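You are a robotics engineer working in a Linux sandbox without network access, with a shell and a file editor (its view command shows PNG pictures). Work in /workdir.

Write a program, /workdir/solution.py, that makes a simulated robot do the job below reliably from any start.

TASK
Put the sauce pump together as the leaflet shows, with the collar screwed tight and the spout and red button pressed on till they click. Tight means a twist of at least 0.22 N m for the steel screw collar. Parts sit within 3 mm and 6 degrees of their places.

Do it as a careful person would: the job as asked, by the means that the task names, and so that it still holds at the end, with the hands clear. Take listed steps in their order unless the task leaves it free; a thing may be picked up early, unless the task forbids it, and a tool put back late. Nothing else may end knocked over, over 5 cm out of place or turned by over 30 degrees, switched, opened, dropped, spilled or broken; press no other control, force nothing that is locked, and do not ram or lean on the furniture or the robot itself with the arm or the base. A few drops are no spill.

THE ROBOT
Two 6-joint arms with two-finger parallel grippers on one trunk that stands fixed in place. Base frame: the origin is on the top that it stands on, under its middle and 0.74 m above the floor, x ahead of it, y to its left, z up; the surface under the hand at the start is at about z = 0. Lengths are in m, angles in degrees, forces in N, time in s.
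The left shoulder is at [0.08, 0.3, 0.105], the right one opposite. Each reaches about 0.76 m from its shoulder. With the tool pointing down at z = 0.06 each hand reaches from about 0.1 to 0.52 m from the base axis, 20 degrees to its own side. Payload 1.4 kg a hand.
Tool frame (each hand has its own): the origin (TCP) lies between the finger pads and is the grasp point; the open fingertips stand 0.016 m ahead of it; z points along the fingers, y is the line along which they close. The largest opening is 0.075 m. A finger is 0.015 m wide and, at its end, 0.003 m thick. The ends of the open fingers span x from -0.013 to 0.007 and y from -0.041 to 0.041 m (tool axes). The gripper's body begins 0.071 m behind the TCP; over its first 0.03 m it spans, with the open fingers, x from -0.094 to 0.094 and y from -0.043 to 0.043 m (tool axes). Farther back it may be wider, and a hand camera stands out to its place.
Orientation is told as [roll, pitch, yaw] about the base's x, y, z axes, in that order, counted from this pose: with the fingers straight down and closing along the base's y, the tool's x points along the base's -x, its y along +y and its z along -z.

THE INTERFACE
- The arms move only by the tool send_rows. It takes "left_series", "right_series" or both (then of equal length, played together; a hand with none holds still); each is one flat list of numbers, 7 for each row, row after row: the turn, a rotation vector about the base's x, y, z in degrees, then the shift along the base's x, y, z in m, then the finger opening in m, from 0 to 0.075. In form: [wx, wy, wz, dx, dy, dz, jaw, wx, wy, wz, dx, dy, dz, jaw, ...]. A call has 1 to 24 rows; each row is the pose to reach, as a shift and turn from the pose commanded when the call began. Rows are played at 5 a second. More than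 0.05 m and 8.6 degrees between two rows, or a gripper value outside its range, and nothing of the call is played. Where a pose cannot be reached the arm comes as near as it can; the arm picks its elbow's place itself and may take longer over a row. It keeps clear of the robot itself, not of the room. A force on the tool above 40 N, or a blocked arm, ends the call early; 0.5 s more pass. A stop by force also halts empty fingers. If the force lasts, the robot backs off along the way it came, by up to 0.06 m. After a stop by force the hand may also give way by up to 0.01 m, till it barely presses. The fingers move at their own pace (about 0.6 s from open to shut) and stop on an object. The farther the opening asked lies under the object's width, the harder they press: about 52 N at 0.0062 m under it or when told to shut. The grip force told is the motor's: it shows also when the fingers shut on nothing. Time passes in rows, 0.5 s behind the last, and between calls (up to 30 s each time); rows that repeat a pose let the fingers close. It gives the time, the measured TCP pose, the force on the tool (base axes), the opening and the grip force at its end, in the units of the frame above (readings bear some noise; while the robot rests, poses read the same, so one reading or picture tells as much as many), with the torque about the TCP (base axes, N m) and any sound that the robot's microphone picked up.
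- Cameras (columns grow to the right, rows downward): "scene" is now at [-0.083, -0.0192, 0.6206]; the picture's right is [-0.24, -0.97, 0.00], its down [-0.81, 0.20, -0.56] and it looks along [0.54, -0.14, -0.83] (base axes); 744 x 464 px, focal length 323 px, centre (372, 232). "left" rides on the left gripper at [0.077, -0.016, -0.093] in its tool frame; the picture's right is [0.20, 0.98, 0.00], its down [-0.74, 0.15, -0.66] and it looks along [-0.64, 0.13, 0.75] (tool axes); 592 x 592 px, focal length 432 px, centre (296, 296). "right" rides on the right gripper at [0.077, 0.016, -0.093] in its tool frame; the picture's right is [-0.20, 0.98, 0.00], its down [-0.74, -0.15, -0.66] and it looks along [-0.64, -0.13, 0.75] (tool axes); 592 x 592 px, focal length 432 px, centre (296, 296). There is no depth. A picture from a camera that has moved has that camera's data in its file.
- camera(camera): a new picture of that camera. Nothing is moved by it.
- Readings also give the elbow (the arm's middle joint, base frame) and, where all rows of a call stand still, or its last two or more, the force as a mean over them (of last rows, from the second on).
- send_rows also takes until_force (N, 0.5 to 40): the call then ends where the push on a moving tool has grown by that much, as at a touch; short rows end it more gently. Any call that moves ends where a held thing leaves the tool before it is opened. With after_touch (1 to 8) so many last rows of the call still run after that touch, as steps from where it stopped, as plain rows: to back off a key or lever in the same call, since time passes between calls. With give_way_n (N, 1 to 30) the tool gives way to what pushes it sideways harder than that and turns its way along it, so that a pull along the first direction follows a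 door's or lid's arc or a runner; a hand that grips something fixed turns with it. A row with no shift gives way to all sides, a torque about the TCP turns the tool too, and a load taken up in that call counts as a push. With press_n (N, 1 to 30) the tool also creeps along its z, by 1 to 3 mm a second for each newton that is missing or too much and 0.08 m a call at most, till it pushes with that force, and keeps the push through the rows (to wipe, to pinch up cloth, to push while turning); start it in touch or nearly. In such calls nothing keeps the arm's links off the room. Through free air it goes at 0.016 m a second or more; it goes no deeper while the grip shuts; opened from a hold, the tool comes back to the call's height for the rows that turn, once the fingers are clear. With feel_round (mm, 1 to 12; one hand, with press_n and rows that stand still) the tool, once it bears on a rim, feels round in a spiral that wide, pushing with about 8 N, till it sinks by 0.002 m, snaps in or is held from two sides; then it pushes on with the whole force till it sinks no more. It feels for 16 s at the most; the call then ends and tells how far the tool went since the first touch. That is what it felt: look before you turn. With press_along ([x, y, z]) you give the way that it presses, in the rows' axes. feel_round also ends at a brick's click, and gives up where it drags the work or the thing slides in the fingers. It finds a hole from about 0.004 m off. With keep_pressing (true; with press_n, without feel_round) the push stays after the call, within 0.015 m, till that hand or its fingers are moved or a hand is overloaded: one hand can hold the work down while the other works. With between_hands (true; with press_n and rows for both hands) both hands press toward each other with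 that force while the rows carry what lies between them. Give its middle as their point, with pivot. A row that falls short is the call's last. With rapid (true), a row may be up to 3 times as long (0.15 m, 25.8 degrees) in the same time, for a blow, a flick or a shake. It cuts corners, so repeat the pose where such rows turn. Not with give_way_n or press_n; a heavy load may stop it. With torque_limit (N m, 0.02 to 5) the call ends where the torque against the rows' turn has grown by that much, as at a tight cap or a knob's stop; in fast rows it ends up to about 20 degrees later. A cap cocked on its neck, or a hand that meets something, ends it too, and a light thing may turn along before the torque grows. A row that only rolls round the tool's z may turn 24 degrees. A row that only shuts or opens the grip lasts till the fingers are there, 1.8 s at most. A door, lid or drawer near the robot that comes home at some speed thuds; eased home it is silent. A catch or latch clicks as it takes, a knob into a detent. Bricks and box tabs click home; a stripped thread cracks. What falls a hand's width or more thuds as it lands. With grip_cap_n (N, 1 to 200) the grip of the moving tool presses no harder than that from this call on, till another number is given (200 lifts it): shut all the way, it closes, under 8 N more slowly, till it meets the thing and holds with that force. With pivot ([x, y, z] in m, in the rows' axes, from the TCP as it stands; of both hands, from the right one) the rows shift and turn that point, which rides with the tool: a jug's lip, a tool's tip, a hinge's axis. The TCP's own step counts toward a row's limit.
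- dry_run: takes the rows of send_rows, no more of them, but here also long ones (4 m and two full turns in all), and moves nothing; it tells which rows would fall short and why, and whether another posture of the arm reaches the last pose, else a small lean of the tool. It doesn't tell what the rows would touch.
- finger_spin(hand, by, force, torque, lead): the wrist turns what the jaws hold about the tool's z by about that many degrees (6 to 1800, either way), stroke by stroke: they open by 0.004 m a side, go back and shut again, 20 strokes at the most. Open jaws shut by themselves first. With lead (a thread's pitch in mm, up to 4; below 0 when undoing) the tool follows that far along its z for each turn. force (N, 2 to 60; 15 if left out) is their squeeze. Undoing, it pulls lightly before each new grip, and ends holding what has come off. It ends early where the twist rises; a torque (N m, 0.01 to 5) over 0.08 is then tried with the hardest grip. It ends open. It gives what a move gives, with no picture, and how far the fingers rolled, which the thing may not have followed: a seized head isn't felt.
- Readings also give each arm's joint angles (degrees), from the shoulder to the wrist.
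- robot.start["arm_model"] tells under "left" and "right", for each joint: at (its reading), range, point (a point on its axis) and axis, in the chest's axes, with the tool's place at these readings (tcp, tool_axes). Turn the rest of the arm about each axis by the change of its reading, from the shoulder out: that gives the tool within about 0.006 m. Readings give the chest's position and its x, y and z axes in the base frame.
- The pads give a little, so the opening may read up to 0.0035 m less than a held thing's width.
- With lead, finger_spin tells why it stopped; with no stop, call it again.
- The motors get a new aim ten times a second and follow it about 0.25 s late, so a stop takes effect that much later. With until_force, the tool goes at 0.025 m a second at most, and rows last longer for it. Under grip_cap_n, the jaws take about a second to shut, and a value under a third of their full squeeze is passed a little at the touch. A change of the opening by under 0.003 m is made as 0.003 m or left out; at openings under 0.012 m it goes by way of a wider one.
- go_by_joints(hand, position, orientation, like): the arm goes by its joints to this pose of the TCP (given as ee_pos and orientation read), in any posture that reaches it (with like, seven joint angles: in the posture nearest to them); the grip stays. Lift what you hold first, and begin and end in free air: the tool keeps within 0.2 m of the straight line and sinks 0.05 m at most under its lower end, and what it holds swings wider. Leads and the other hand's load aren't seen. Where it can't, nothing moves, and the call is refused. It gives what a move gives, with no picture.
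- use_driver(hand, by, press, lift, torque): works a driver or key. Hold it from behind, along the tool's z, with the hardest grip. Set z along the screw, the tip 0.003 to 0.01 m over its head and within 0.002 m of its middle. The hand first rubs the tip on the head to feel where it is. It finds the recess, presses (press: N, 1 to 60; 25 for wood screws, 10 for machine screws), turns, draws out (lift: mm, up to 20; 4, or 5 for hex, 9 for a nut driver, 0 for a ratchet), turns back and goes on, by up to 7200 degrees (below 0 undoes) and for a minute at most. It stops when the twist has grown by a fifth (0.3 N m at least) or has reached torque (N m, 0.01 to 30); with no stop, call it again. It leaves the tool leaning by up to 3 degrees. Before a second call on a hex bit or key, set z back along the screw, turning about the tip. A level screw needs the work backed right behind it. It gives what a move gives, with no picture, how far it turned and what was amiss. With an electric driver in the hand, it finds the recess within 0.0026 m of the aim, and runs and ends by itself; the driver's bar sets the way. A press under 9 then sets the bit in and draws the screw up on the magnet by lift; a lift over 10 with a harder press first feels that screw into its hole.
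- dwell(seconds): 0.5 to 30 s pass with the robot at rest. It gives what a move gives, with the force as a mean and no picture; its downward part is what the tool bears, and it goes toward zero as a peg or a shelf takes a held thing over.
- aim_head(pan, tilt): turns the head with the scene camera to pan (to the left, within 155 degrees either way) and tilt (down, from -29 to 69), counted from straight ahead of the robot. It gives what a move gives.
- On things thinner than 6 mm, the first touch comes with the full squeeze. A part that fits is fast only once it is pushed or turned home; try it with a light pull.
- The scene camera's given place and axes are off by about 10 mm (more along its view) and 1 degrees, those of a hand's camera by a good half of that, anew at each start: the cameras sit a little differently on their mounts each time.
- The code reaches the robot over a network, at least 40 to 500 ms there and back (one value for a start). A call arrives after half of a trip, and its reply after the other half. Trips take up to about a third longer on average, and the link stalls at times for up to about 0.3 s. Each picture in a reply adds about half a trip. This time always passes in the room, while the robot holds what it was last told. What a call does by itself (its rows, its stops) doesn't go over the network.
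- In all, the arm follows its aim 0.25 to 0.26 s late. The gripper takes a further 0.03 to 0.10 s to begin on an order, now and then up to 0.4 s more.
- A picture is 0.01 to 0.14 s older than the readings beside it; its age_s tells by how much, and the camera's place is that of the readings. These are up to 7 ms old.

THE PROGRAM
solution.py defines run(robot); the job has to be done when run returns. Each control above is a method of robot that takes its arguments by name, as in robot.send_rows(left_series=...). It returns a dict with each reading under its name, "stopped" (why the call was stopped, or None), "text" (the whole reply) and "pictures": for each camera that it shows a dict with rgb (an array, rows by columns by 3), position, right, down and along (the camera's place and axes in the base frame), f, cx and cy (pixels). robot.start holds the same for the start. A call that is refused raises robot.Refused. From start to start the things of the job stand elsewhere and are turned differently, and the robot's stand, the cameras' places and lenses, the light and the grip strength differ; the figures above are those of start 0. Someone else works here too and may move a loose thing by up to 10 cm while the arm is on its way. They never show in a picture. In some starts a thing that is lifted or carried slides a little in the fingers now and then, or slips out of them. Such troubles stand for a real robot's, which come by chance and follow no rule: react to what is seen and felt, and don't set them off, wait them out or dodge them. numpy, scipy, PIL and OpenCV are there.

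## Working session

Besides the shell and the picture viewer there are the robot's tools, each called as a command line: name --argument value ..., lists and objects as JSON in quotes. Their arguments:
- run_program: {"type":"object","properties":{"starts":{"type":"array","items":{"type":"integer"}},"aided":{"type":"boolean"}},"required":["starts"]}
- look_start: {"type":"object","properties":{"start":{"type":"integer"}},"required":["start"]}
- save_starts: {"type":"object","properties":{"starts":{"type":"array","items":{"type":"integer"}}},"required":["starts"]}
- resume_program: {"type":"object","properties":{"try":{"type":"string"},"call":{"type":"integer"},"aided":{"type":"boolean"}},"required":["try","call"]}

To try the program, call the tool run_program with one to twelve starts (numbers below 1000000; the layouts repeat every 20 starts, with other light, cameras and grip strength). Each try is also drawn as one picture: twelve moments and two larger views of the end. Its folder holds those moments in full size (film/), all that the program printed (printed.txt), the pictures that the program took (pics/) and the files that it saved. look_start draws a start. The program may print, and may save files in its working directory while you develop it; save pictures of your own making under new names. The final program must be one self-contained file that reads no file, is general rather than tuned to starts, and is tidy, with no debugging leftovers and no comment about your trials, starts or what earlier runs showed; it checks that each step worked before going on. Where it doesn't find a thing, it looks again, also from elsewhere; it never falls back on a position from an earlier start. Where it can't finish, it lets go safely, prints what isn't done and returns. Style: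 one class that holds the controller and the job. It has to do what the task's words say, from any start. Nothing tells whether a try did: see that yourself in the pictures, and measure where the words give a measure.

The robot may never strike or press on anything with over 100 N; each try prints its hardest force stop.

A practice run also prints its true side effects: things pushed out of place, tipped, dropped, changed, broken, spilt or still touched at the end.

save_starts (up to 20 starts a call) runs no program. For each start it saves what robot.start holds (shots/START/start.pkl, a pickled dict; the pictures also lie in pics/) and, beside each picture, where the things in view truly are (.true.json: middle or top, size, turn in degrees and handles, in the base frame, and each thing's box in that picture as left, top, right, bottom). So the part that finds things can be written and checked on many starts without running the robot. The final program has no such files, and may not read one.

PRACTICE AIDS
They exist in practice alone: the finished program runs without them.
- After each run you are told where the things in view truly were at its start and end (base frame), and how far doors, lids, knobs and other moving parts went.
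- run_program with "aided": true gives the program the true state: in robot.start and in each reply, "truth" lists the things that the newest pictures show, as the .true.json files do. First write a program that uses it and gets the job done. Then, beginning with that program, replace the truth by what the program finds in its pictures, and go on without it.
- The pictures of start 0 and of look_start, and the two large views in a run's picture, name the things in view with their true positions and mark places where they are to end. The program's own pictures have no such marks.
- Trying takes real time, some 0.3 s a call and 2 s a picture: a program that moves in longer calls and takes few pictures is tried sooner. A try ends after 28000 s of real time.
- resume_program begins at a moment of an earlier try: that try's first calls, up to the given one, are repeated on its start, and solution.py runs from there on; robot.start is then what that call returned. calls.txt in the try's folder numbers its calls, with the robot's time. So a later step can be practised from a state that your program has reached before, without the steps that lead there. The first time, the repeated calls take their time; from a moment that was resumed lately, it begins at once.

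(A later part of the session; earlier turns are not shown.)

```bash
cd /workdir; cat src/d_see.py src/e_plan.py
```

```text
    # ---- seeing

    def look(self, camera):
        view = new_view(camera, self.robot.camera(camera=camera)["pictures"][camera])
        view.joints = {hand: self.joints(hand) for hand in SIDE}
        view.openings = {hand: self.reading[hand + "_width"] for hand in SIDE}
        view.play = np.zeros(6)
        view.n = getattr(self.robot, 'n', 0)  # dev
        self.cover(view)
        return view

    def eye(self, view, steps):
        """The true pose of a view's camera, with trial steps of the calibration and of this view alone."""
        still = np.zeros(6)
        if view.camera == "scene":
            return view.told @ nudged(self.mount["scene"], steps.get("scene", still))
        tool = self.arm(view.camera, view.joints[view.camera], steps.get(view.camera, 0))[0]
        return nudged(tool, view.play + steps.get(id(view), still)) @ self.mount[view.camera]

    def cover(self, view):
        """Mark where the arms are in the way."""
        view.cover[:] = 9
        back = inv(self.eye(view, {}))
        for hand in SIDE:
            tool, places = self.arm(hand, view.joints[hand])
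            for finger in carry(back @ tool, finger_corners(view.openings[hand]).reshape(-1, 3)).reshape(2, -1, 4, 3):
                for corners in np.concatenate([finger[:-1], finger[1:]], 1):
                    cover_hull(view, corners, 3 if hand == view.camera else 4)
            if hand == view.camera:
                view.cover[-100:] = 0
            else:
                for frame, beads_here in ((tool, body_beads(hand)), (np.eye(4), link_beads(places))):
                    cover_beads(view, carry(back @ frame, beads_here[:, :3]), np.minimum(beads_here[:, 3] + 0.003, 0.043))

    def moved(self, steps):
        """The things' poses after these steps. What is loose stays on its ground, what is built goes with the pump."""
        frames = dict(self.things)
        for name in frames.keys() & steps.keys():
            frames[name] = nudged(frames[name], steps[name], middle(name))
            if name not in self.built:
                frames[name] = laid(name, frames[name], lowest(name, self.things[name]))
        if "pump" in steps:
            shift = nudged(self.things["jar"], steps["pump"], NECK) @ inv(self.things["jar"])
            frames.update({name: shift @ frames[name] for name in self.built})
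        return frames

    def regripped(self, steps):
        """The held part's pose in the tool frame after these steps."""
        return nudged(self.load.grip, steps.get(self.load.name, np.zeros(6)), inv(self.load.grip)[:3, 3])

    def seen(self, view, steps=None):
        """The poses of all things in the frame of a view's camera."""
        steps = steps or {}
        frames = self.moved(steps)
        if self.load:
            hand = self.load.hand
            frames[self.load.name] = self.arm(hand, view.joints[hand], steps.get(hand, 0))[0] @ self.regripped(steps)
        back = inv(self.eye(view, steps))
        return {name: back @ frame for name, frame in frames.items()}

    def freedom(self, name, shift=0.01):
        """How far a thing's pose may be off, in place and turn."""
        if self.load and name == self.load.name:
            return np.array([0.004, 0.001, 0.004, 1.5, 4, 1.5]) * ((1, 1, 1, 4, 1, 4) if name == "spout" else 1)
        if name in self.built:
            return np.array([0.0003, 0.0003, 0.0005, 0.3, 0.3, 0.3]) * (name != "jar")
        tip = 10 * (2 < slant(self.things[name]) < 80)
        return np.array([shift, shift, 0, tip, tip, 10])

    def estimate(self, views, names, reaches, more, start):
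        """The steps that fit the named things, and any more unknowns, to the views."""
        spreads = {**{name: self.freedom(name) for name in names}, **more}
        return adjust(lambda trial: [(view, self.seen(view, trial)) for view in views], spreads, names, reaches, start)

    def fit(self, views, names, reaches, more=None, starts=({},)):
        """Fit from each of the starts, and take over the result that the views bear out best."""
        results = [self.estimate(views, names, reaches, more or {}, start) for start in starts]
        steps = max(results, key=lambda result: self.shows(views, names, result)[0] if len(results) > 1 else 0)
        self.things = self.moved(steps)
        self.mount["scene"] = nudged(self.mount["scene"], steps.get("scene", np.zeros(6)))
        self.trim = {hand: self.trim[hand] + steps.get(hand, 0) for hand in SIDE}
        if self.load:
            self.load.grip = self.regripped(steps)
        for view in views:
            view.play = view.play + steps.get(id(view), 0)

    def shows(self, views, names, steps=None):
        """The share of these things' outlines that the views bear out, and the number of points looked at."""
        shares, counts = np.array([support(view, self.seen(view, steps), name) for view in views for name in names]).T
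        return shares @ counts / max(counts.sum(), 1), counts.sum()

    def likely_places(self, name, view, count):
        """Where on and round the board a view has unexplained edges with a thing's colour."""
        places = np.array(list(product(np.arange(-0.25, 0.25, 0.005), np.arange(-0.5, 0.5, 0.005), [BOARD_TOP])))
        places = carry(self.things["board"], places) + middle(name)
        points = carry(inv(self.eye(view, {})), places)
        shown = in_sight(view, points) & (places[:, 0] > 0.08) & (np.abs(places[:, 1]) < 0.56)
        if shown.any():
            scale = zoom(view, pose(np.median(points[shown], 0)))
            free = unexplained(view, self.seen(view)) + np.float32(0.15)
            busy = ramp(norm(np.dstack(slopes(tone(view) - blur(tone(view), 4))), axis=2), 3, 9)
            cue = blur(busy * free, 4 * scale) * suits(view, name, scale) * free
            width = {"jar": 35, "lid": 25, "barrel": 14}.get(name, 9)
            score = sample(blur(cue, width * scale), pixels(view, points)[None])[0] * shown
            for _ in range(count):
                if score.max() > 0.02:
                    yield places[score.argmax()]
                    score *= norm(places - places[score.argmax()], axis=1) > 0.025 + size(name) / 3

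    def guesses(self, name, view, near):
        """Poses in which a thing may rest, near a place or wherever a view suggests, the likeliest first."""
        step = 0.0015 + 0.043 * size(name)
        shifts, best = pose(square(step, 12 if name in ("barrel", "piston") else 8)), {}
        seen, eye = self.seen(view), self.eye(view, {})
        count = {"collar": 16, "jar": 3, "lid": 3, "button": 3}.get(name, 7)
        for index, place in enumerate(self.likely_places(name, view, count) if near is None else [near]):
            for attitude in attitudes(name, self.things["board"], place, np.degrees(2 * step / size(name))):
                centre, ray = carry(attitude, middle(name)), place - eye[:3, 3]
                base = pose(place + ray * (centre - place)[2] / ray[2] - centre) @ attitude
                score = evidence(view, {**seen, name: inv(eye) @ base}, name, inv(eye) @ shifts @ base, 640 * step)
                kind = index, lowest(name, attitude) > 0.006, slant(attitude) // 12, slant(attitude) > 80 and bearing(attitude[:3, 2]) // 120
                if score.max() > best.get(kind, (-np.inf,))[0]:
                    best[kind] = score.max(), shifts[score.argmax()] @ base
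        ranked = sorted(best.values(), key=lambda guess: -guess[0])
        return (frame for _, frame in ranked if can_rest(name, frame, self.things)
                and not any(same_place(name, frame, wrong, 3) for wrong in self.refuted.get(name, ())))

    def find(self, name, views, near=None):
        """Search the first view for a thing and check the guesses in all views. Tells whether it was found."""
        self.things.pop(name, None)
        results = []
        for guess in islice(self.guesses(name, views[0], near), 8):
            self.things[name] = guess
            self.fit(views, [name], (12, 8, 4, 3))
            share, count = self.shows(views, [name])
            frame = self.things.pop(name)
            if can_rest(name, frame, self.things):
                results.append((count * (share - 0.35) * (1.1 if slant(frame) < 1 else 1), share, frame))
        weight, share, frame = max(results, key=lambda result: result[0], default=(0, 0, None))
        self.note = (round(weight), round(float(share), 2))  # dev
        self.say('find', name, self.note)  # dev
        if share > 0.45 and weight > 6:
            self.things[name] = frame
            if name == "jar":
                self.label_vote = 0
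                self.read_label(views)
        return name in self.things

    def read_label(self, views):
        """Turn the jar's pose round if these and earlier views have its label on the other side."""
        patch = np.array(list(product(np.linspace(-0.03, 0.03, 9), [-0.0505], np.linspace(0.05, 0.07, 5))))
        vote = self.label_vote
        for view, side in product(views, (1, -1)):
            seen, points = self.seen(view), patch * (1, side, 1)
            facing = max(-side * unit(inv(seen["jar"])[:3, 3] - points[22])[1] - 0.1, 0)
            red = sample(colours(view)["red"], pixels(view, carry(seen["jar"], points))[None])[0]
            vote += side * facing * ((red - 0.2) * unhidden(view, seen, "jar", points)).mean()
        if vote < 0:
            self.things["jar"] = self.things["jar"] @ turned(Z, 180)
        self.label_vote = abs(vote)

    def find_board(self, view):
        """The board, whose known size also corrects the scene camera, and the leaflet behind it."""
        green = cv2.morphologyEx(np.uint8(colours(view)["green"] > 0.5), cv2.MORPH_OPEN, disc(2))
        _, labels, stats, _ = cv2.connectedComponentsWithStats(green)
        areas = stats[:, cv2.CC_STAT_AREA] * (np.arange(len(stats)) > 0)
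        spots = np.argwhere(np.isin(labels, np.flatnonzero(areas > max(areas.max() / 10, 500))))[:, ::-1]
        if not len(spots):
            return False
        centre, _, angle = cv2.minAreaRect(on_level(view, view.told, spots, BOARD_TOP)[:, :2].astype(np.float32))
        self.things["board"] = pose((*centre, 0), spin(Z, wrapped(angle, 90)))
        self.fit([view], ["board"], (20, 12, 6, 4), {"scene": SCENE_SPREAD})
        seen, back, trials = self.seen(view), inv(self.eye(view, {})), []
        for side, yaw in product((-0.2, 0, 0.2), range(-12, 13, 3)):
            base = pose(self.things["board"][:3, 3] + (0.18, side, 0), spin(Z, yaw))
            frames = pose(square(0.006, 17)) @ base
            score = evidence(view, {**seen, "leaflet": back @ base}, "leaflet", back @ frames, 4)
            trials.append((score.max(), frames[score.argmax()]))
        self.things["leaflet"] = max(trials, key=lambda trial: trial[0])[1]
        self.fit([view], ["board", "leaflet"], (10, 6, 4), {"scene": SCENE_SPREAD})
        return self.shows([view], ["board"])[0] > 0.4

    def search(self, views, names, spreads, blurred_by, count=500):
        """Search at random, ever more finely, for the steps under which the views show the named things."""
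        spread = np.concatenate(list(spreads.values()))
        cuts = np.cumsum([len(values) for values in spreads.values()])[:-1]
        best = np.zeros((1, len(spread)))
        for width, softness in ((1, 1), (0.5, 0.75), (0.3, 0.55), (0.15, 0.35), (0.08, 0.2)):
            trials = np.vstack([best, self.chance.choice(best, count) + width * self.chance.normal(size=(count, len(spread)))])
            steps, score = dict(zip(spreads, np.split(trials * spread, cuts, 1))), -(trials ** 2).sum(1) / 4
            for view in views:
                stacks = {name: np.broadcast_to(frames, (len(trials), 4, 4)) for name, frames in self.seen(view, steps).items()}
                seen = {name: frames[0] for name, frames in stacks.items()}
                score += sum(evidence(view, seen, name, stacks[name], softness * blurred_by) * (1 + 2 * (name in LANDMARKS))
                             for name in names)
            best = trials[np.argsort(-score)[:15]]
        return dict(zip(spreads, np.split(best[0] * spread, cuts)))

    def rough_trim(self, views):
        """Search for an arm's joint offsets: steps under which its views show the known things, or None."""
        hand, names = views[0].camera, list(self.things)
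        spread = ARM_SPREAD + np.r_[1, np.zeros(5), 0.01, 0.01, 0]
        spreads = {hand: spread} | dict.fromkeys(names, np.zeros(6)) | {id(view): PLAY_SPREAD for view in views}
        for _ in range(4):
            steps = self.estimate(views, names, (16, 12, 8, 5, 4), spreads, self.search(views, names, {hand: spread}, 14, 1500))
            self.note += [round(min(self.shows([view], names, steps)[0] for view in views), 2)]  # dev
            if min(self.shows([view], names, steps)[0] for view in views) > 0.4:
                return {key: step for key, step in steps.items() if key not in names}
        return None

    def register(self, view):
        """Correct what is known of a hand's pose, for the posture that it has now, by the things in its view."""
        names, spreads = [name for name in self.things if name != "spring"], {view.camera: DRIFT_SPREAD}
        things, starts = self.things, ({}, self.search([view], names, spreads, 6))
        self.fit([view], names, (10, 7, 5, 3), {name: self.freedom(name) / 10 for name in names} | spreads, starts)
        self.things = things

    def find_pump(self, views, shift, turn):
        """Search the first view for the pump, which may have been shifted and turned by about so much."""
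        spreads = {"pump": np.array([shift, shift, 0, 0, 0, turn])}
        starts = {}, *(self.search(views[:1], self.built, spreads, 8 + 200 * shift, 2000) for _ in range(3))
        self.fit(views, self.built, (12, 8, 5, 3), spreads, starts)

    def fit_pump(self, views, names, more=None):
        """Fit the pump, the named parts and the hands' poses to close views. Tells how well the pump shows in them."""
        spreads = {view.camera: DRIFT_SPREAD / 2 for view in views} | dict.fromkeys(LANDMARKS, PLAY_SPREAD)
        self.fit(views, [*names, *self.built, *LANDMARKS], (6, 4, 3, 3, 2), spreads | {"pump": PUMP_SPREAD} | (more or {}))
        return self.shows(views, self.built)[0]

    def review(self, views):
        """Find anew what the views don't show in its known place; the first is searched. Tells whether a thing moved."""
        before = dict(self.things)
        if self.built and self.missed(views[0], self.built):
            self.find_pump(views, 0.055, 20)
        for name in FINDING_ORDER:
            if name in before and name not in self.built and self.missed(views[0], [name]) and not self.find(name, views):
                self.things[name] = before[name]
        if "ball" in self.things.keys() - set(self.built) and norm((before["ball"] - before["rest"])[:2, 3]) < 0.008:
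            self.things["ball"] = self.things["rest"] @ inv(before["rest"]) @ before["ball"]
        return not all(same_place(name, before[name], self.things[name]) for name in before)

    def missed(self, view, names):
        """Whether a view should show these things, and doesn't."""
        slack = {view.camera: SCENE_SPREAD / 20} if view.camera == "scene" else {}
        share, count = self.shows([view], names, self.estimate([view], names, (4, 4), slack, {}))
        return count > 12 and share < 0.35

    def calibrate(self, scene, views):
        """Fit both arms' joint offsets, the scene camera and the known things to all these views at once."""
        start = {}
        self.note = []  # dev
        for hand in SIDE:
            start.update(self.rough_trim([view for view in views if view.camera == hand]) or {})
            if hand not in start:
                return False
        spreads = {name: self.freedom(name, 0.05) for name in self.things} | {id(view): PLAY_SPREAD for view in views}
        spreads |= {"scene": SCENE_SPREAD, "left": ARM_SPREAD, "right": ARM_SPREAD}
        self.fit([scene, *views], list(self.things), (8, 6, 4, 3, 3), spreads, [start])
        self.calibrated = dict(self.trim)
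        for view in (scene, *views):
            self.cover(view)
        return True

    # ---- planning

    def hand_beads(self, hand, opening, spare=()):
        """Spheres that wrap a hand and its load, in the tool frame."""
        points = [finger_points(opening)]
        if self.load and self.load.hand == hand and self.load.name not in spare:
            points.append(carry(self.load.grip, np.vstack(skin(self.load.name))))
        return np.vstack([at_height(np.vstack(points), 0), body_beads(hand)])

    def arm_beads(self, hand, joints, rigid):
        """Centres and radii of the spheres that wrap an arm beyond its shoulder, at each of these joint readings."""
        tools, places = self.arm(hand, joints)
        centres = np.concatenate([carry(tools, rigid[:, :3]), link_beads(places)[..., 7:, :3]], -2)
        return centres, np.r_[rigid[:, 3], LINK_RADII[7:]]

    def gaps(self, hand, joints, opening, spare=(), other=None):
        """At each of these joint readings, the least gap to the floor, to the things and the room, and to the robot.

        other holds the joint readings of the other arm, which is taken as parked without them.
        """
        rigid = self.hand_beads(hand, opening, spare)
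        centres, radii = self.arm_beads(hand, joints, rigid)
        floor = (centres[..., 2] - radii - floor_under(self.things["board"], centres, -0.005)).min(1)
        gap = (np.minimum(0.66 - centres[..., 0], 0.56 - centres[..., 1]) - radii).min(1)
        for name in self.things.keys() - {"board", *spare}:
            local = carry(inv(self.things[name]), centres)
            near = (norm(local - middle(name), axis=-1) < size(name) + 0.09).any(0)
            gap = np.minimum(gap, (distance(name, local[:, near], name == "jar") - radii[near]).min(1, initial=9))
        idle, few = OTHER[hand], thinned(radii)
        other = self.solve(idle, stance(idle, *PARKED)) if other is None else other
        points, sizes = self.arm_beads(idle, other, self.hand_beads(idle, OPEN))
        trunk = beads(arm_foot(idle), arm_foot(idle) + 0.2 * Z, 5, 0.11)
        robot = np.vstack([MAST, trunk, np.c_[points, sizes + 0.055][thinned(sizes)]])
        apart = (cdist(centres[:, few].reshape(-1, 3), robot[:, :3]) - robot[:, 3]).min(1)
        apart = (apart.reshape(len(centres), -1) - radii[few]).min(1)
        own = [own_gap(rigid[thinned(rigid[:, 3])], *posture) for posture in (forward(joints), self.arm(hand, joints))]
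        return np.array([floor, gap, np.min([apart, *own], 0)])

    def ease(self, hand, tools, opening, spare=(), other=None):
        """How easily the hand takes each of a stack of tool poses, from 0 for not at all to 1."""
        joints = self.solve(hand, tools)
        ease = ramp(joint_room(joints), 1, 16)
        if ease.any():
            floor, *gaps = self.gaps(hand, joints[ease > 0], opening, spare, other)
            ease[ease > 0] = np.minimum(ease[ease > 0], ramp(np.min(gaps, 0), 0.001, 0.014) * (floor > 0))
        return ease * (1 - np.nan_to_num(np.abs(joints[..., 4:]).sum(-1)) / 1500)

    def route(self, hand, goal):
        """Joint readings by way of which the arm gets to a tool pose clear of everything, or None."""
        ends = np.array([self.joints(hand), self.solve(hand, goal)])
        if joint_room(ends[1]) < 0:
            return None
        best = np.inf, None
        for posture, shares in product((PARKED, TUCKED), sorted(product((0, 0.2, 0.5, 1), repeat=2), key=sum)):
            rise = (self.solve(hand, stance(hand, *posture)) - ends) * (0, 1, 1, 1, 1, 0)
            stops = [*(ends + rise * np.array(shares)[:, None]), ends[1]]
            way = joint_way([ends[0], *stops], 0.012)
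            places = forward(way)[0][:, :3, 3]
            gaps = self.gaps(hand, way, self.opening[hand], other=self.joints(OTHER[hand]))
            need = np.minimum(gaps[:, :1] + 0.15 * norm(places - places[0], axis=1),
                              np.maximum(gaps[:, -1:], 0) + 0.15 * norm(places - places[-1], axis=1))
            lack = (np.minimum(need - 0.002, [[0.03], [0.03], [0.015]]) - gaps).max()
            if lack <= 0:
                return stops
            if lack < best[0] and (gaps > np.minimum(need - 0.01, [[0.012], [0.012], [0]])).all():
                best = lack, stops
        return best[1]

    def seats(self, name):
        """The poses that a part may have on the jar, at the height of the jar's foot."""
        return self.things["jar"] @ turned(Z, np.arange(0, 360, PERIOD.get(name, 10)))

    def seat_ease(self, hand, name, seats, held):
        """How easily the hand brings a part, held like this, down into each of these seats."""
        heights = np.stack(np.broadcast_arrays(entry(name) + HOVER, release_height(name, held)), -1)
        tools = seats[..., None, :, :] @ pose(heights[..., None] * Z) @ held[..., None, :, :]
        return self.ease(hand, tools, gape(name), (name, *self.built[1:])).min(-1)

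    def seating(self, hand, name):
        """How easily the hand seats a part, for each of its holds."""
        grid, liking = holds(name)
        seats = self.seats(name)[:, None, None] if name in PERIOD else self.things["jar"]
        return self.seat_ease(hand, name, seats, grid).max(0) * liking

    def handling(self, hand, name, frame, wish):
        """How easily the hand takes a part from this pose, or sets it down there, for each hold that is wished for."""
        tools, spare = frame @ holds(name)[0], (name, "rest") if name == "ball" else (name,)
        ease = np.minimum(wish, ramp(np.abs(tools[..., 2, 1]), 0.75, 0.1) * (tools[..., 2, 2] < -0.2))
        for step in (tools, tools @ BACK_OFF, LIFT @ tools):
            ease[ease > 0] = np.minimum(ease[ease > 0], self.ease(hand, step[ease > 0], gape(name), spare))
        return ease * (1 - 0.3 * ramp(norm(frame[:3, 3] - arm_foot(hand)), 0.35, 0.65))

    def grasps(self, name, frame, wishes):
        """The ways to take a part from this pose: hand, pose and the merit of each hold, given each hand's wishes."""
        return [(hand, start, self.handling(hand, name, start, wishes[hand])) for hand, start in product(SIDE, alike(name, frame))]

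    def best_grasp(self, name, grasps, worth=1, stopover=None):
        """The best hold among these ways to take a part. After failures, chance has a say in it."""
        hand, start, merits = max(grasps, key=lambda grasp: grasp[2].max())
        luck = 1 - min(0.15 * self.failures, 0.6) * self.chance.random(merits.shape)
        best = np.unravel_index((merits * luck).argmax(), merits.shape)
        return SimpleNamespace(merit=merits[best] * worth, hand=hand, start=start, hold=holds(name)[0][best], stopover=stopover)

    def stopovers(self, name, near):
        """Poses in which a part may be set down on free parts of the board, the best places first."""
        board = self.things["board"]
        places = carry(board, square(0.01, 32))
        places = places[floor_under(board, places, 0.065 if name == "jar" else 0.045) > 0]
        others = np.vstack([carry(frame, np.vstack(skin(other))) for other, frame in self.things.items()
                            if other not in (name, "board")])
        room = cdist(places[:, :2], others[:, :2]).min(1) - {"jar": 0.07, "lid": 0.075}.get(name, 0.025)
        score = np.minimum(room, 0.07) * 2 - norm(places[:, :2] - near, axis=1)
        for _ in range(4):
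            place = places[score.argmax()]
            score[norm(places - place, axis=1) < 0.07] = -9
            for attitude in attitudes(name, board, place, 30):
                frame = pose(place - carry(attitude, middle(name)) * (1, 1, 0)) @ attitude
                level = slant(frame) < 1 or slant(frame) > 80
                if level and min(distance(name, carry(inv(frame), others))) > 0.008:
                    yield frame

    def plan(self, name):
        """The best way to take a part: for its seat, or else for a stopover from which it can be taken for its seat."""
        frame, best = self.things[name], SimpleNamespace(merit=0)
        if name != "jar":
            seating = {hand: self.seating(hand, name) for hand in SIDE}
            best = self.best_grasp(name, self.grasps(name, frame, seating))
        if best.merit < 0.5 and name != "ball":
            taking = self.grasps(name, frame, dict.fromkeys(SIDE, holds(name)[1]))
            limit = min(0.5, 0.69 * self.best_grasp(name, taking).merit)
            for stopover in self.stopovers(name, WORK_PLACE if name == "jar" else (0.32, np.clip(frame[1, 3], -0.2, 0.2))):
                if best.merit >= limit:
                    break
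                there = [(hand, start, self.handling(hand, name, stopover, merits)) for hand, start, merits in taking]
                option = self.best_grasp(name, there, 0.7, stopover)
                if option.merit > best.merit and name != "jar":
                    option.merit = min(option.merit, self.best_grasp(name, self.grasps(name, stopover, seating), 0.7).merit)
                best = max(best, option, key=lambda way: way.merit)
        if best.merit <= 0:
            raise RuntimeError(f"no hand can get at the {name}")
        return best
```

```bash
cd /workdir; cat src/f_job.py src/g_parts.py; cat dev.py exp/lib.py; cat dv.sh mk.sh
```

```text
    # ---- skills

    def travel(self, hand, goal):
        """Bring the tool to a pose through free air."""
        self.trim[hand] = self.calibrated[hand]
        stops = self.route(hand, goal)
        if stops is None: self.goal = goal; self.mark('noway')  # dev
        if stops is None or self.play(hand, stops):
            raise RuntimeError(f"the {hand} hand finds no free way")

    def park(self, *hands):
        """Bring these hands out of the way, in whichever order is free."""
        away = [hand for hand in hands if norm((self.tool(hand) - stance(hand, *PARKED))[:3, 3]) > 0.02]
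        for hand in sorted(away, key=lambda hand: self.route(hand, stance(hand, *PARKED)) is None):
            self.travel(hand, stance(hand, *PARKED))

    def withdraw(self, hand):
        """Take the open hand away from what lies between its fingers."""
        up, back = np.array([[0.025, 0, 0.05], [0.035, 0.06, 0]])[..., None] * Z
        goals = pose(up) @ self.tool(hand) @ pose(-back)
        ease = self.ease(hand, goals, self.opening[hand], other=self.joints(OTHER[hand]))
        if ease.any():
            self.glide(hand, goals[np.minimum(ease, 0.6).argmax()], 0.012)

    def grip(self, hand, opening):
        """Open or shut the fingers where they are. Tells how far apart they end."""
        self.opening[hand] = opening
        self.act("send_rows", **{hand + "_series": [0, 0, 0, 0, 0, 0, opening] * 2})
        return self.reading[hand + "_width"]

    def raise_arms(self):
        """Lift both hands straight up from the table, park them, and point the head at the work place."""
        for hand in SIDE:
            place = self.tool(hand)[:3, 3]
            rising = pose(place + np.linspace(0.02, 0.11, 5)[:, None] * Z, tool_turn(0, [1, 4, 10, 16, 22]))
            self.play(hand, np.minimum(self.solve(hand, rising), JOINT_HIGH - 2))
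            self.play(hand, [self.solve(hand, stance(hand, *PARKED))])
        self.act("aim_head", pan=0, tilt=55)

    def survey(self):
        """Calibrate the arms and cameras by views from well above the table, and find the things."""
        views = []
        for hand in SIDE:
            self.mount[hand] = find_mount(self.look(hand), self.told_mount[hand], self.reading[hand + "_width"])[0]
            for swing, *numbers in SURVEY:
                self.play(hand, [self.solve(hand, stance(hand, swing - 3 * self.failures, *numbers))])
                views.append(self.look(hand))
            self.play(hand, [self.solve(hand, stance(hand, *PARKED))])
        scene = self.look("scene")
        if not (self.find_board(scene) and self.find("lid", [scene]) and self.find("jar", [scene]) and self.calibrate(scene, views)):
            self.things = {}
            raise RuntimeError("the work place isn't as expected")
        for name in FINDING_ORDER:
            self.find(name, [scene, *views])
        for name in FINDING_ORDER:
            if name not in self.things and not any(self.find(name, [view, scene]) for view in views):
                self.seek(name)
        if "rest" in self.things:
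            self.things["ball"] = pose(0.01 * Z) @ self.things["rest"]
        self.snap([scene, views[0], views[3]], 'survey')  # dev
        self.mark('survey')  # dev

    def seek(self, name):
        """Look for a thing from one place after another. Tells whether it was found."""
        self.park(*SIDE)
        scene = self.look("scene")
        if self.find(name, [scene]):
            return True
        for hand in SIDE:
            for numbers in (*LOOKOUTS, *SURVEY):
                if self.route(hand, stance(hand, *numbers)) is not None:
                    self.travel(hand, stance(hand, *numbers))
                    view = self.look(hand)
                    self.register(view)
                    if self.find(name, [view, scene]):
                        return True
            self.park(hand)
        self.refuted.pop(name, None)
        return False

    def confirm(self, name, hand):
        """Measure a part's pose with the hand close to it. Tells whether the part and all else are as planned for."""
        view, scene, planned = self.look(hand), self.look("scene"), self.things[name]
        if self.review([scene]):
            return False
        self.register(view)
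        starts = {}, self.search([view], [name], {name: self.freedom(name) / 3}, 3)
        self.fit([view], [name], (8, 5, 3, 3), {hand: DRIFT_SPREAD / 4}, starts)
        fitted = self.things[name]
        self.say('seen', round(self.shows([view], [name])[0], 2), (fitted - planned)[:3, 3] * 1000, (self.trim[hand] - self.calibrated[hand]) * np.r_[[1] * 6, [1000] * 3])  # dev
        self.snap([view], 'take_' + name)  # dev
        if self.shows([view], [name])[0] < 0.6:
            if not self.find(name, [view, scene], carry(planned, middle(name))):
                self.refuted.setdefault(name, []).append(planned)
                self.find(name, [scene, view])
            if name not in self.things or not same_place(name, fitted, self.things[name]):
                return False
            self.things[name] = fitted
        return same_place(name, planned, fitted, 2.5)

    def take(self, name):
        """Pick a part up. Tells the stopover at which to set it down again, or None if it can go to its seat."""
        for _ in range(5):
            if name not in self.things and not self.seek(name):
                raise RuntimeError(f"the {name} can't be found")
            plan = self.plan(name)
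            hand, self.things[name] = plan.hand, plan.start
            self.say('take', name, hand, round(plan.merit, 2), 'lean', round(180 - slant(plan.hold)), plan.stopover is not None and plan.stopover[:2, 3] * 100)  # dev
            self.park(OTHER[hand])
            self.opening[hand] = gape(name)
            self.travel(hand, plan.start @ plan.hold @ BACK_OFF)
            if self.confirm(name, hand):
                break
        else:
            raise RuntimeError(f"the {name} doesn't show clearly")
        goal = self.things[name] @ plan.hold
        self.glide(hand, goal @ pose(-0.008 * Z), 0.015)
        self.settle(hand, goal, within=0.0012)
        width = self.grip(hand, 0)
        self.tell(hand, 'shut')  # dev
        if abs(width + 0.0015 - PARTS[name].width) > 0.004:
            self.grip(hand, gape(name))
            self.withdraw(hand)
            raise RuntimeError(f"the {hand} hand missed the {name}")
        grip = inv(self.tool(hand)) @ self.things.pop(name)
        grip[1, 3] -= carry(grip, plan.hold[:3, 3])[1]
        self.load = SimpleNamespace(hand=hand, name=name, width=width, grip=grip)
        self.glide(hand, LIFT @ self.tool(hand), 0.012)
        return plan.stopover

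    def let_go(self, frame):
        """Open the hand, which leaves its part in this pose, and take it away."""
        hand, name, self.load = self.load.hand, self.load.name, None
        self.things[name] = frame
        self.grip(hand, gape(name))
        self.withdraw(hand)

    def set_down(self, frame):
        """Carry the held part to a pose on the board and leave it there."""
        hand, goal = self.load.hand, frame @ inv(self.load.grip)
        self.travel(hand, LIFT @ goal)
        self.glide(hand, pose(0.006 * Z) @ goal, 0.01)
        self.glide(hand, pose(-0.002 * Z) @ goal, 0.003)
        self.tell(hand, 'down')  # dev
        self.let_go(frame)

    def watch(self, hand, spot, other):
        """Have the idle hand look at a spot from the side, clear of the other arm at these joint readings."""
        azimuth, lean, far = np.array(list(product(np.arange(-120, 130, 10), (30, 40, 50), (0.24, 0.27, 0.3, 0.34)))).T
        turns = tool_turn(azimuth, lean)
        tools = pose(spot, turns) @ pose(-carry(self.mount[hand], far[:, None] * unit((0, -0.25, 1))))
        across = np.abs(np.sin(np.radians(azimuth - bearing(self.arm(OTHER[hand], other[0])[0][:3, 2]))))
        ease = np.minimum.reduce([self.ease(hand, tools @ pose(0.015 * Z), OPEN, other=joints) for joints in other])
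        merit = ease * (0.3 + across) * (0.6 - far) * (1 - np.abs(lean - 40) / 200)
        self.opening[hand] = OPEN
        for best in np.argsort(-merit)[:min(20, np.count_nonzero(merit))]:
            if self.route(hand, tools[best]) is not None:
                self.say('watch', hand, np.round(ease[best], 2), azimuth[best], lean[best], far[best], across[best].round(2))  # dev
                return self.travel(hand, tools[best])

    def bring(self):
        """Carry the held part over the pump, with the idle hand looking on."""
        hand, name, held = self.load.hand, self.load.name, inv(self.load.grip)
        for _ in range(3):
            seats = self.seats(name)
            ease = self.seat_ease(hand, name, seats, held)
            if not ease.any():
                raise RuntimeError(f"the {hand} hand can't bring the {name} to its seat")
            heights = np.array([entry(name) + HOVER, release_height(name, held)])
            tools = seats[:, None] @ pose(heights[:, None] * Z) @ held
            tools = tools[(ease * (1 - np.nan_to_num(np.abs(self.solve(hand, tools[:, 0])[:, 4:]).sum(-1)) / 500)).argmax()]
            self.park(OTHER[hand])
            self.travel(hand, tools[0])
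            self.watch(OTHER[hand], carry(self.things["jar"], (entry(name) + 0.01) * Z), self.solve(hand, tools))
            jar = self.things["jar"]
            self.review([self.look("scene")])
            if same_place("jar", jar, self.things["jar"], 2):
                break

    def held(self):
        """The pose of the held part on the jar."""
        return inv(self.things["jar"]) @ self.tool(self.load.hand) @ self.load.grip

    def aim(self, height, shift=np.zeros(3), tip=np.zeros(3)):
        """The tool pose that holds the part over its base, with its foot at this height on the jar."""
        name, jar = self.load.name, self.things["jar"]
        mouth = carry(inv(jar) @ self.things[PARTS[name].base], 2 * middle(PARTS[name].base))
        yaw = bearing(self.held()[:3, 0])
        yaw -= wrapped(yaw, PERIOD[name]) if name in PERIOD else 0
        upright = pose((*mouth[:2], height), spin(Z, yaw))
        return jar @ nudged(upright, np.r_[shift, tip], HOLLOW.get(name, 0) * Z) @ inv(self.load.grip)

    def sight(self, first):
        """Fit the held part, the pump and both hands' poses to a picture from each hand."""
        name, views = self.load.name, [self.look(self.load.hand), self.look(OTHER[self.load.hand])]
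        before = self.load.grip, self.things['jar'], self.tool(self.load.hand)  # dev
        if first:
            for view in views:
                self.register(view)
            starts = {}, *(self.search(views, [name], {name: self.freedom(name)}, 3) for _ in range(2))
            self.fit(views, [name], (10, 7, 5, 3), {}, starts)
        share = self.fit_pump(views, [name])
        self.say('sight', 'grip', (self.load.grip - before[0])[:3, 3] * 1000, vector_of(self.load.grip @ inv(before[0])), 'jar', (self.things['jar'] - before[1])[:2, 3] * 1000, 'tool', (self.tool(self.load.hand) - before[2])[:3, 3] * 1000, np.array([[100 * self.shows([v], n)[0] for v in views] for n in ([name], [PARTS[name].base], self.built)]).ravel().astype(int), 'at', self.held()[:3, 3] * 1000)  # dev
        self.snap(views, 'sight_' + name)  # dev
        if min(share, self.shows(views, [name])[0]) < 0.4:
            raise RuntimeError(f"the {name} doesn't show over the pump")

    def steer(self, *aim):
        """Bring the held part to an aim over its base, by looking and correcting."""
        hand = self.load.hand
        for count in range(4):
            self.sight(count == 0)
            goal = self.aim(*aim)
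            miss = ((goal - self.tool(hand)) @ self.load.grip)[:3, 3]
            if norm(miss[:2]) < 0.0008 and abs(miss[2]) < 0.002:
                break
            self.settle(hand, goal, self.load.grip[:3, 3])

    def lower(self, aims, step, force=0):
        """Take the held part through these aims, in touch. Tells the height that its foot gets to."""
        hand = self.load.hand
        self.press(hand, self.line(hand, [self.tool(hand), *(self.aim(*aim) for aim in aims)], step), self.load.grip[:3, 3], force)
        self.tell(hand, 'lower ' + str(self.held()[:3, 3] * 1000) + str(self.held()[:2, 2] * 57.3))  # dev
        return self.held()[2, 3]

    def insert(self):
        """Start the held part into or onto its base: tipped so that one edge leads, then pushed across and set upright."""
        hand, name = self.load.hand, self.load.name
        top, touch = entry(name), entry(name) - HOLLOW.get(name, 0)
        angle, rise = (4, 0.007) if name == "lid" else (7, 0.004)
        for turn in (0, 110, 220, 330):
            side = spin(Z, turn) @ unit((inv(self.things["jar"]) @ self.tool(hand))[:3, 2] * (-1, -1, 0))
            side = np.sign(side) * (1, 1, 0) if name == "lid" else side
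            shift, tip = 0.0025 * side * (-1 if PARTS[name].base in ("piston", "spout") else 1), angle * unit(np.cross(Z, side))
            self.steer(top + rise, -shift, tip)
            dip = (touch - 0.003, -shift, tip), (touch - 0.005, shift, tip), (touch - 0.007, shift), (touch - 0.01,)
            if self.lower([(touch + rise, -shift, tip), *dip], 0.002) < touch - (0.0035 if name == "button" else 0.0055):
                return
            self.glide(hand, self.aim(top + 0.01), 0.01)
        raise RuntimeError(f"the {name} won't go into its place")
from devlog import Logged
import pickle, os
np.set_printoptions(suppress=True,precision=1,linewidth=200,legacy='1.25')
def _say(self,*a):
    if isinstance(self.robot,Logged):
        with open('dev.txt','a') as f: print(f"[{self.robot.n} {self.reading['t']:.0f}s]",*a,file=f)
    elif os.environ.get('SAY'): print(*a)
def _state(self): return {k:v for k,v in self.__dict__.items() if k not in('robot','reading','views','note')}
def _mark(self,tag):
    if isinstance(self.robot,Logged):
        pickle.dump(_state(self),open(f'st_{tag}.pkl','wb')); self.say('MARK',tag)
def _draw(b,view,names=None,sc=2,steps=None,cover=False):
    im=view.rgb[:,:,::-1].astype(np.uint8).copy()
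    if cover: im[view.cover<5]=im[view.cover<5]//2+np.uint8([60,0,0])
    im=cv2.resize(im,None,fx=sc,fy=sc,interpolation=cv2.INTER_CUBIC); seen=b.seen(view,steps)
    for n in names or seen:
        for u in traced(view,seen,n)[1]: cv2.circle(im,tuple(np.round(((u+.5)*sc-.5)*16).astype(int)),int(16*.45*max(1,sc/2)),(255,0,255),-1,cv2.LINE_AA,4)
    return im
def _snap(self,views,tag,names=None):
    if isinstance(self.robot,Logged):
        cv2.imwrite(f'd_{self.robot.n:03d}_{tag}.jpg',np.hstack([cv2.resize(_draw(self,v,names,sc=1),(592,592)) if v.camera=='scene' else _draw(self,v,names,sc=1) for v in views]))
        pickle.dump((_state(self),[{k:w for k,w in v.__dict__.items() if k not in('rgb','layers','cover')} for v in views]),open(f'd_{self.robot.n:03d}_{tag}.pkl','wb'))
def _resume(robot,path,n):
    b=PumpBuilder.__new__(PumpBuilder); b.__dict__.update(pickle.load(open(path,'rb'))); b.robot=Logged(robot); b.__dict__.setdefault('heading',dict.fromkeys(SIDE,np.zeros(6))); b.reading=robot.start; b.robot.n=n; return b
def _tell(self,hand,tag=''):
    r=self.reading; rest=' '.join(dict.fromkeys(l for l in r['text'].split('\n') if not l.startswith(('left_','right_','t:','chest','head','left joints','right joints'))))
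    self.say(tag,'tcp',self.tool(hand)[:3,3]*1000,'F',np.array(r.get(hand+'_mean force',r[hand+'_contact_force'])),'T',np.array(r[hand+'_wrist_torque'])*100,'w %.1f g %.0f'%(r[hand+'_width']*1000,r[hand+'_grasp_force']),'|',rest[:300])
PumpBuilder.say=_say; PumpBuilder.mark=_mark; PumpBuilder.snap=_snap; PumpBuilder.tell=_tell
def truth(b,*names):
    for t in b.robot.truth or []:
        if t['name'].split()[-1] in names: b.say('TRUE',t['name'].split()[-1],t['centre'],'yaw',t['yaw'],'tilt',t['tilt'],t['foot_top_z'])
def pics(b,tag): b.snap([b.look('left'),b.look('right')],tag)
def upgrade(b):
    for k,v in dict(label_vote=1,screwed=0,tight=False,clicks=0,failures=0).items(): b.__dict__.setdefault(k,v)
    return b
def ending(b):
    b.snap([b.look('scene')],'end'); truth(b,*PARTS); b.say('END')
def whole(robot):
    b=PumpBuilder(Logged(robot))
    b.build(); ending(b)
def onward(robot,d,tag,n,recover=False):
    b=upgrade(_resume(robot,f'/workdir/runs/{d}/st_{tag}.pkl',n))
    if recover: b.recover()
    for name in list(PARTS)[len(b.built):]:
        if not b.persist(name): break
    b.park(*SIDE); ending(b)
d=$(ls -d /workdir/runs/*_start${1}| tail -1); grep -v '   settle' $d/dev.txt | sed -n "/${2:-MARK survey}/,\$p" | cut -c1-${3:-230} | sed 's/  */ /g'; echo $d
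cat /workdir/exp/lib.py - > /workdir/exp/cur.py && cd /workdir && python3 build.py dev exp/cur.py
```

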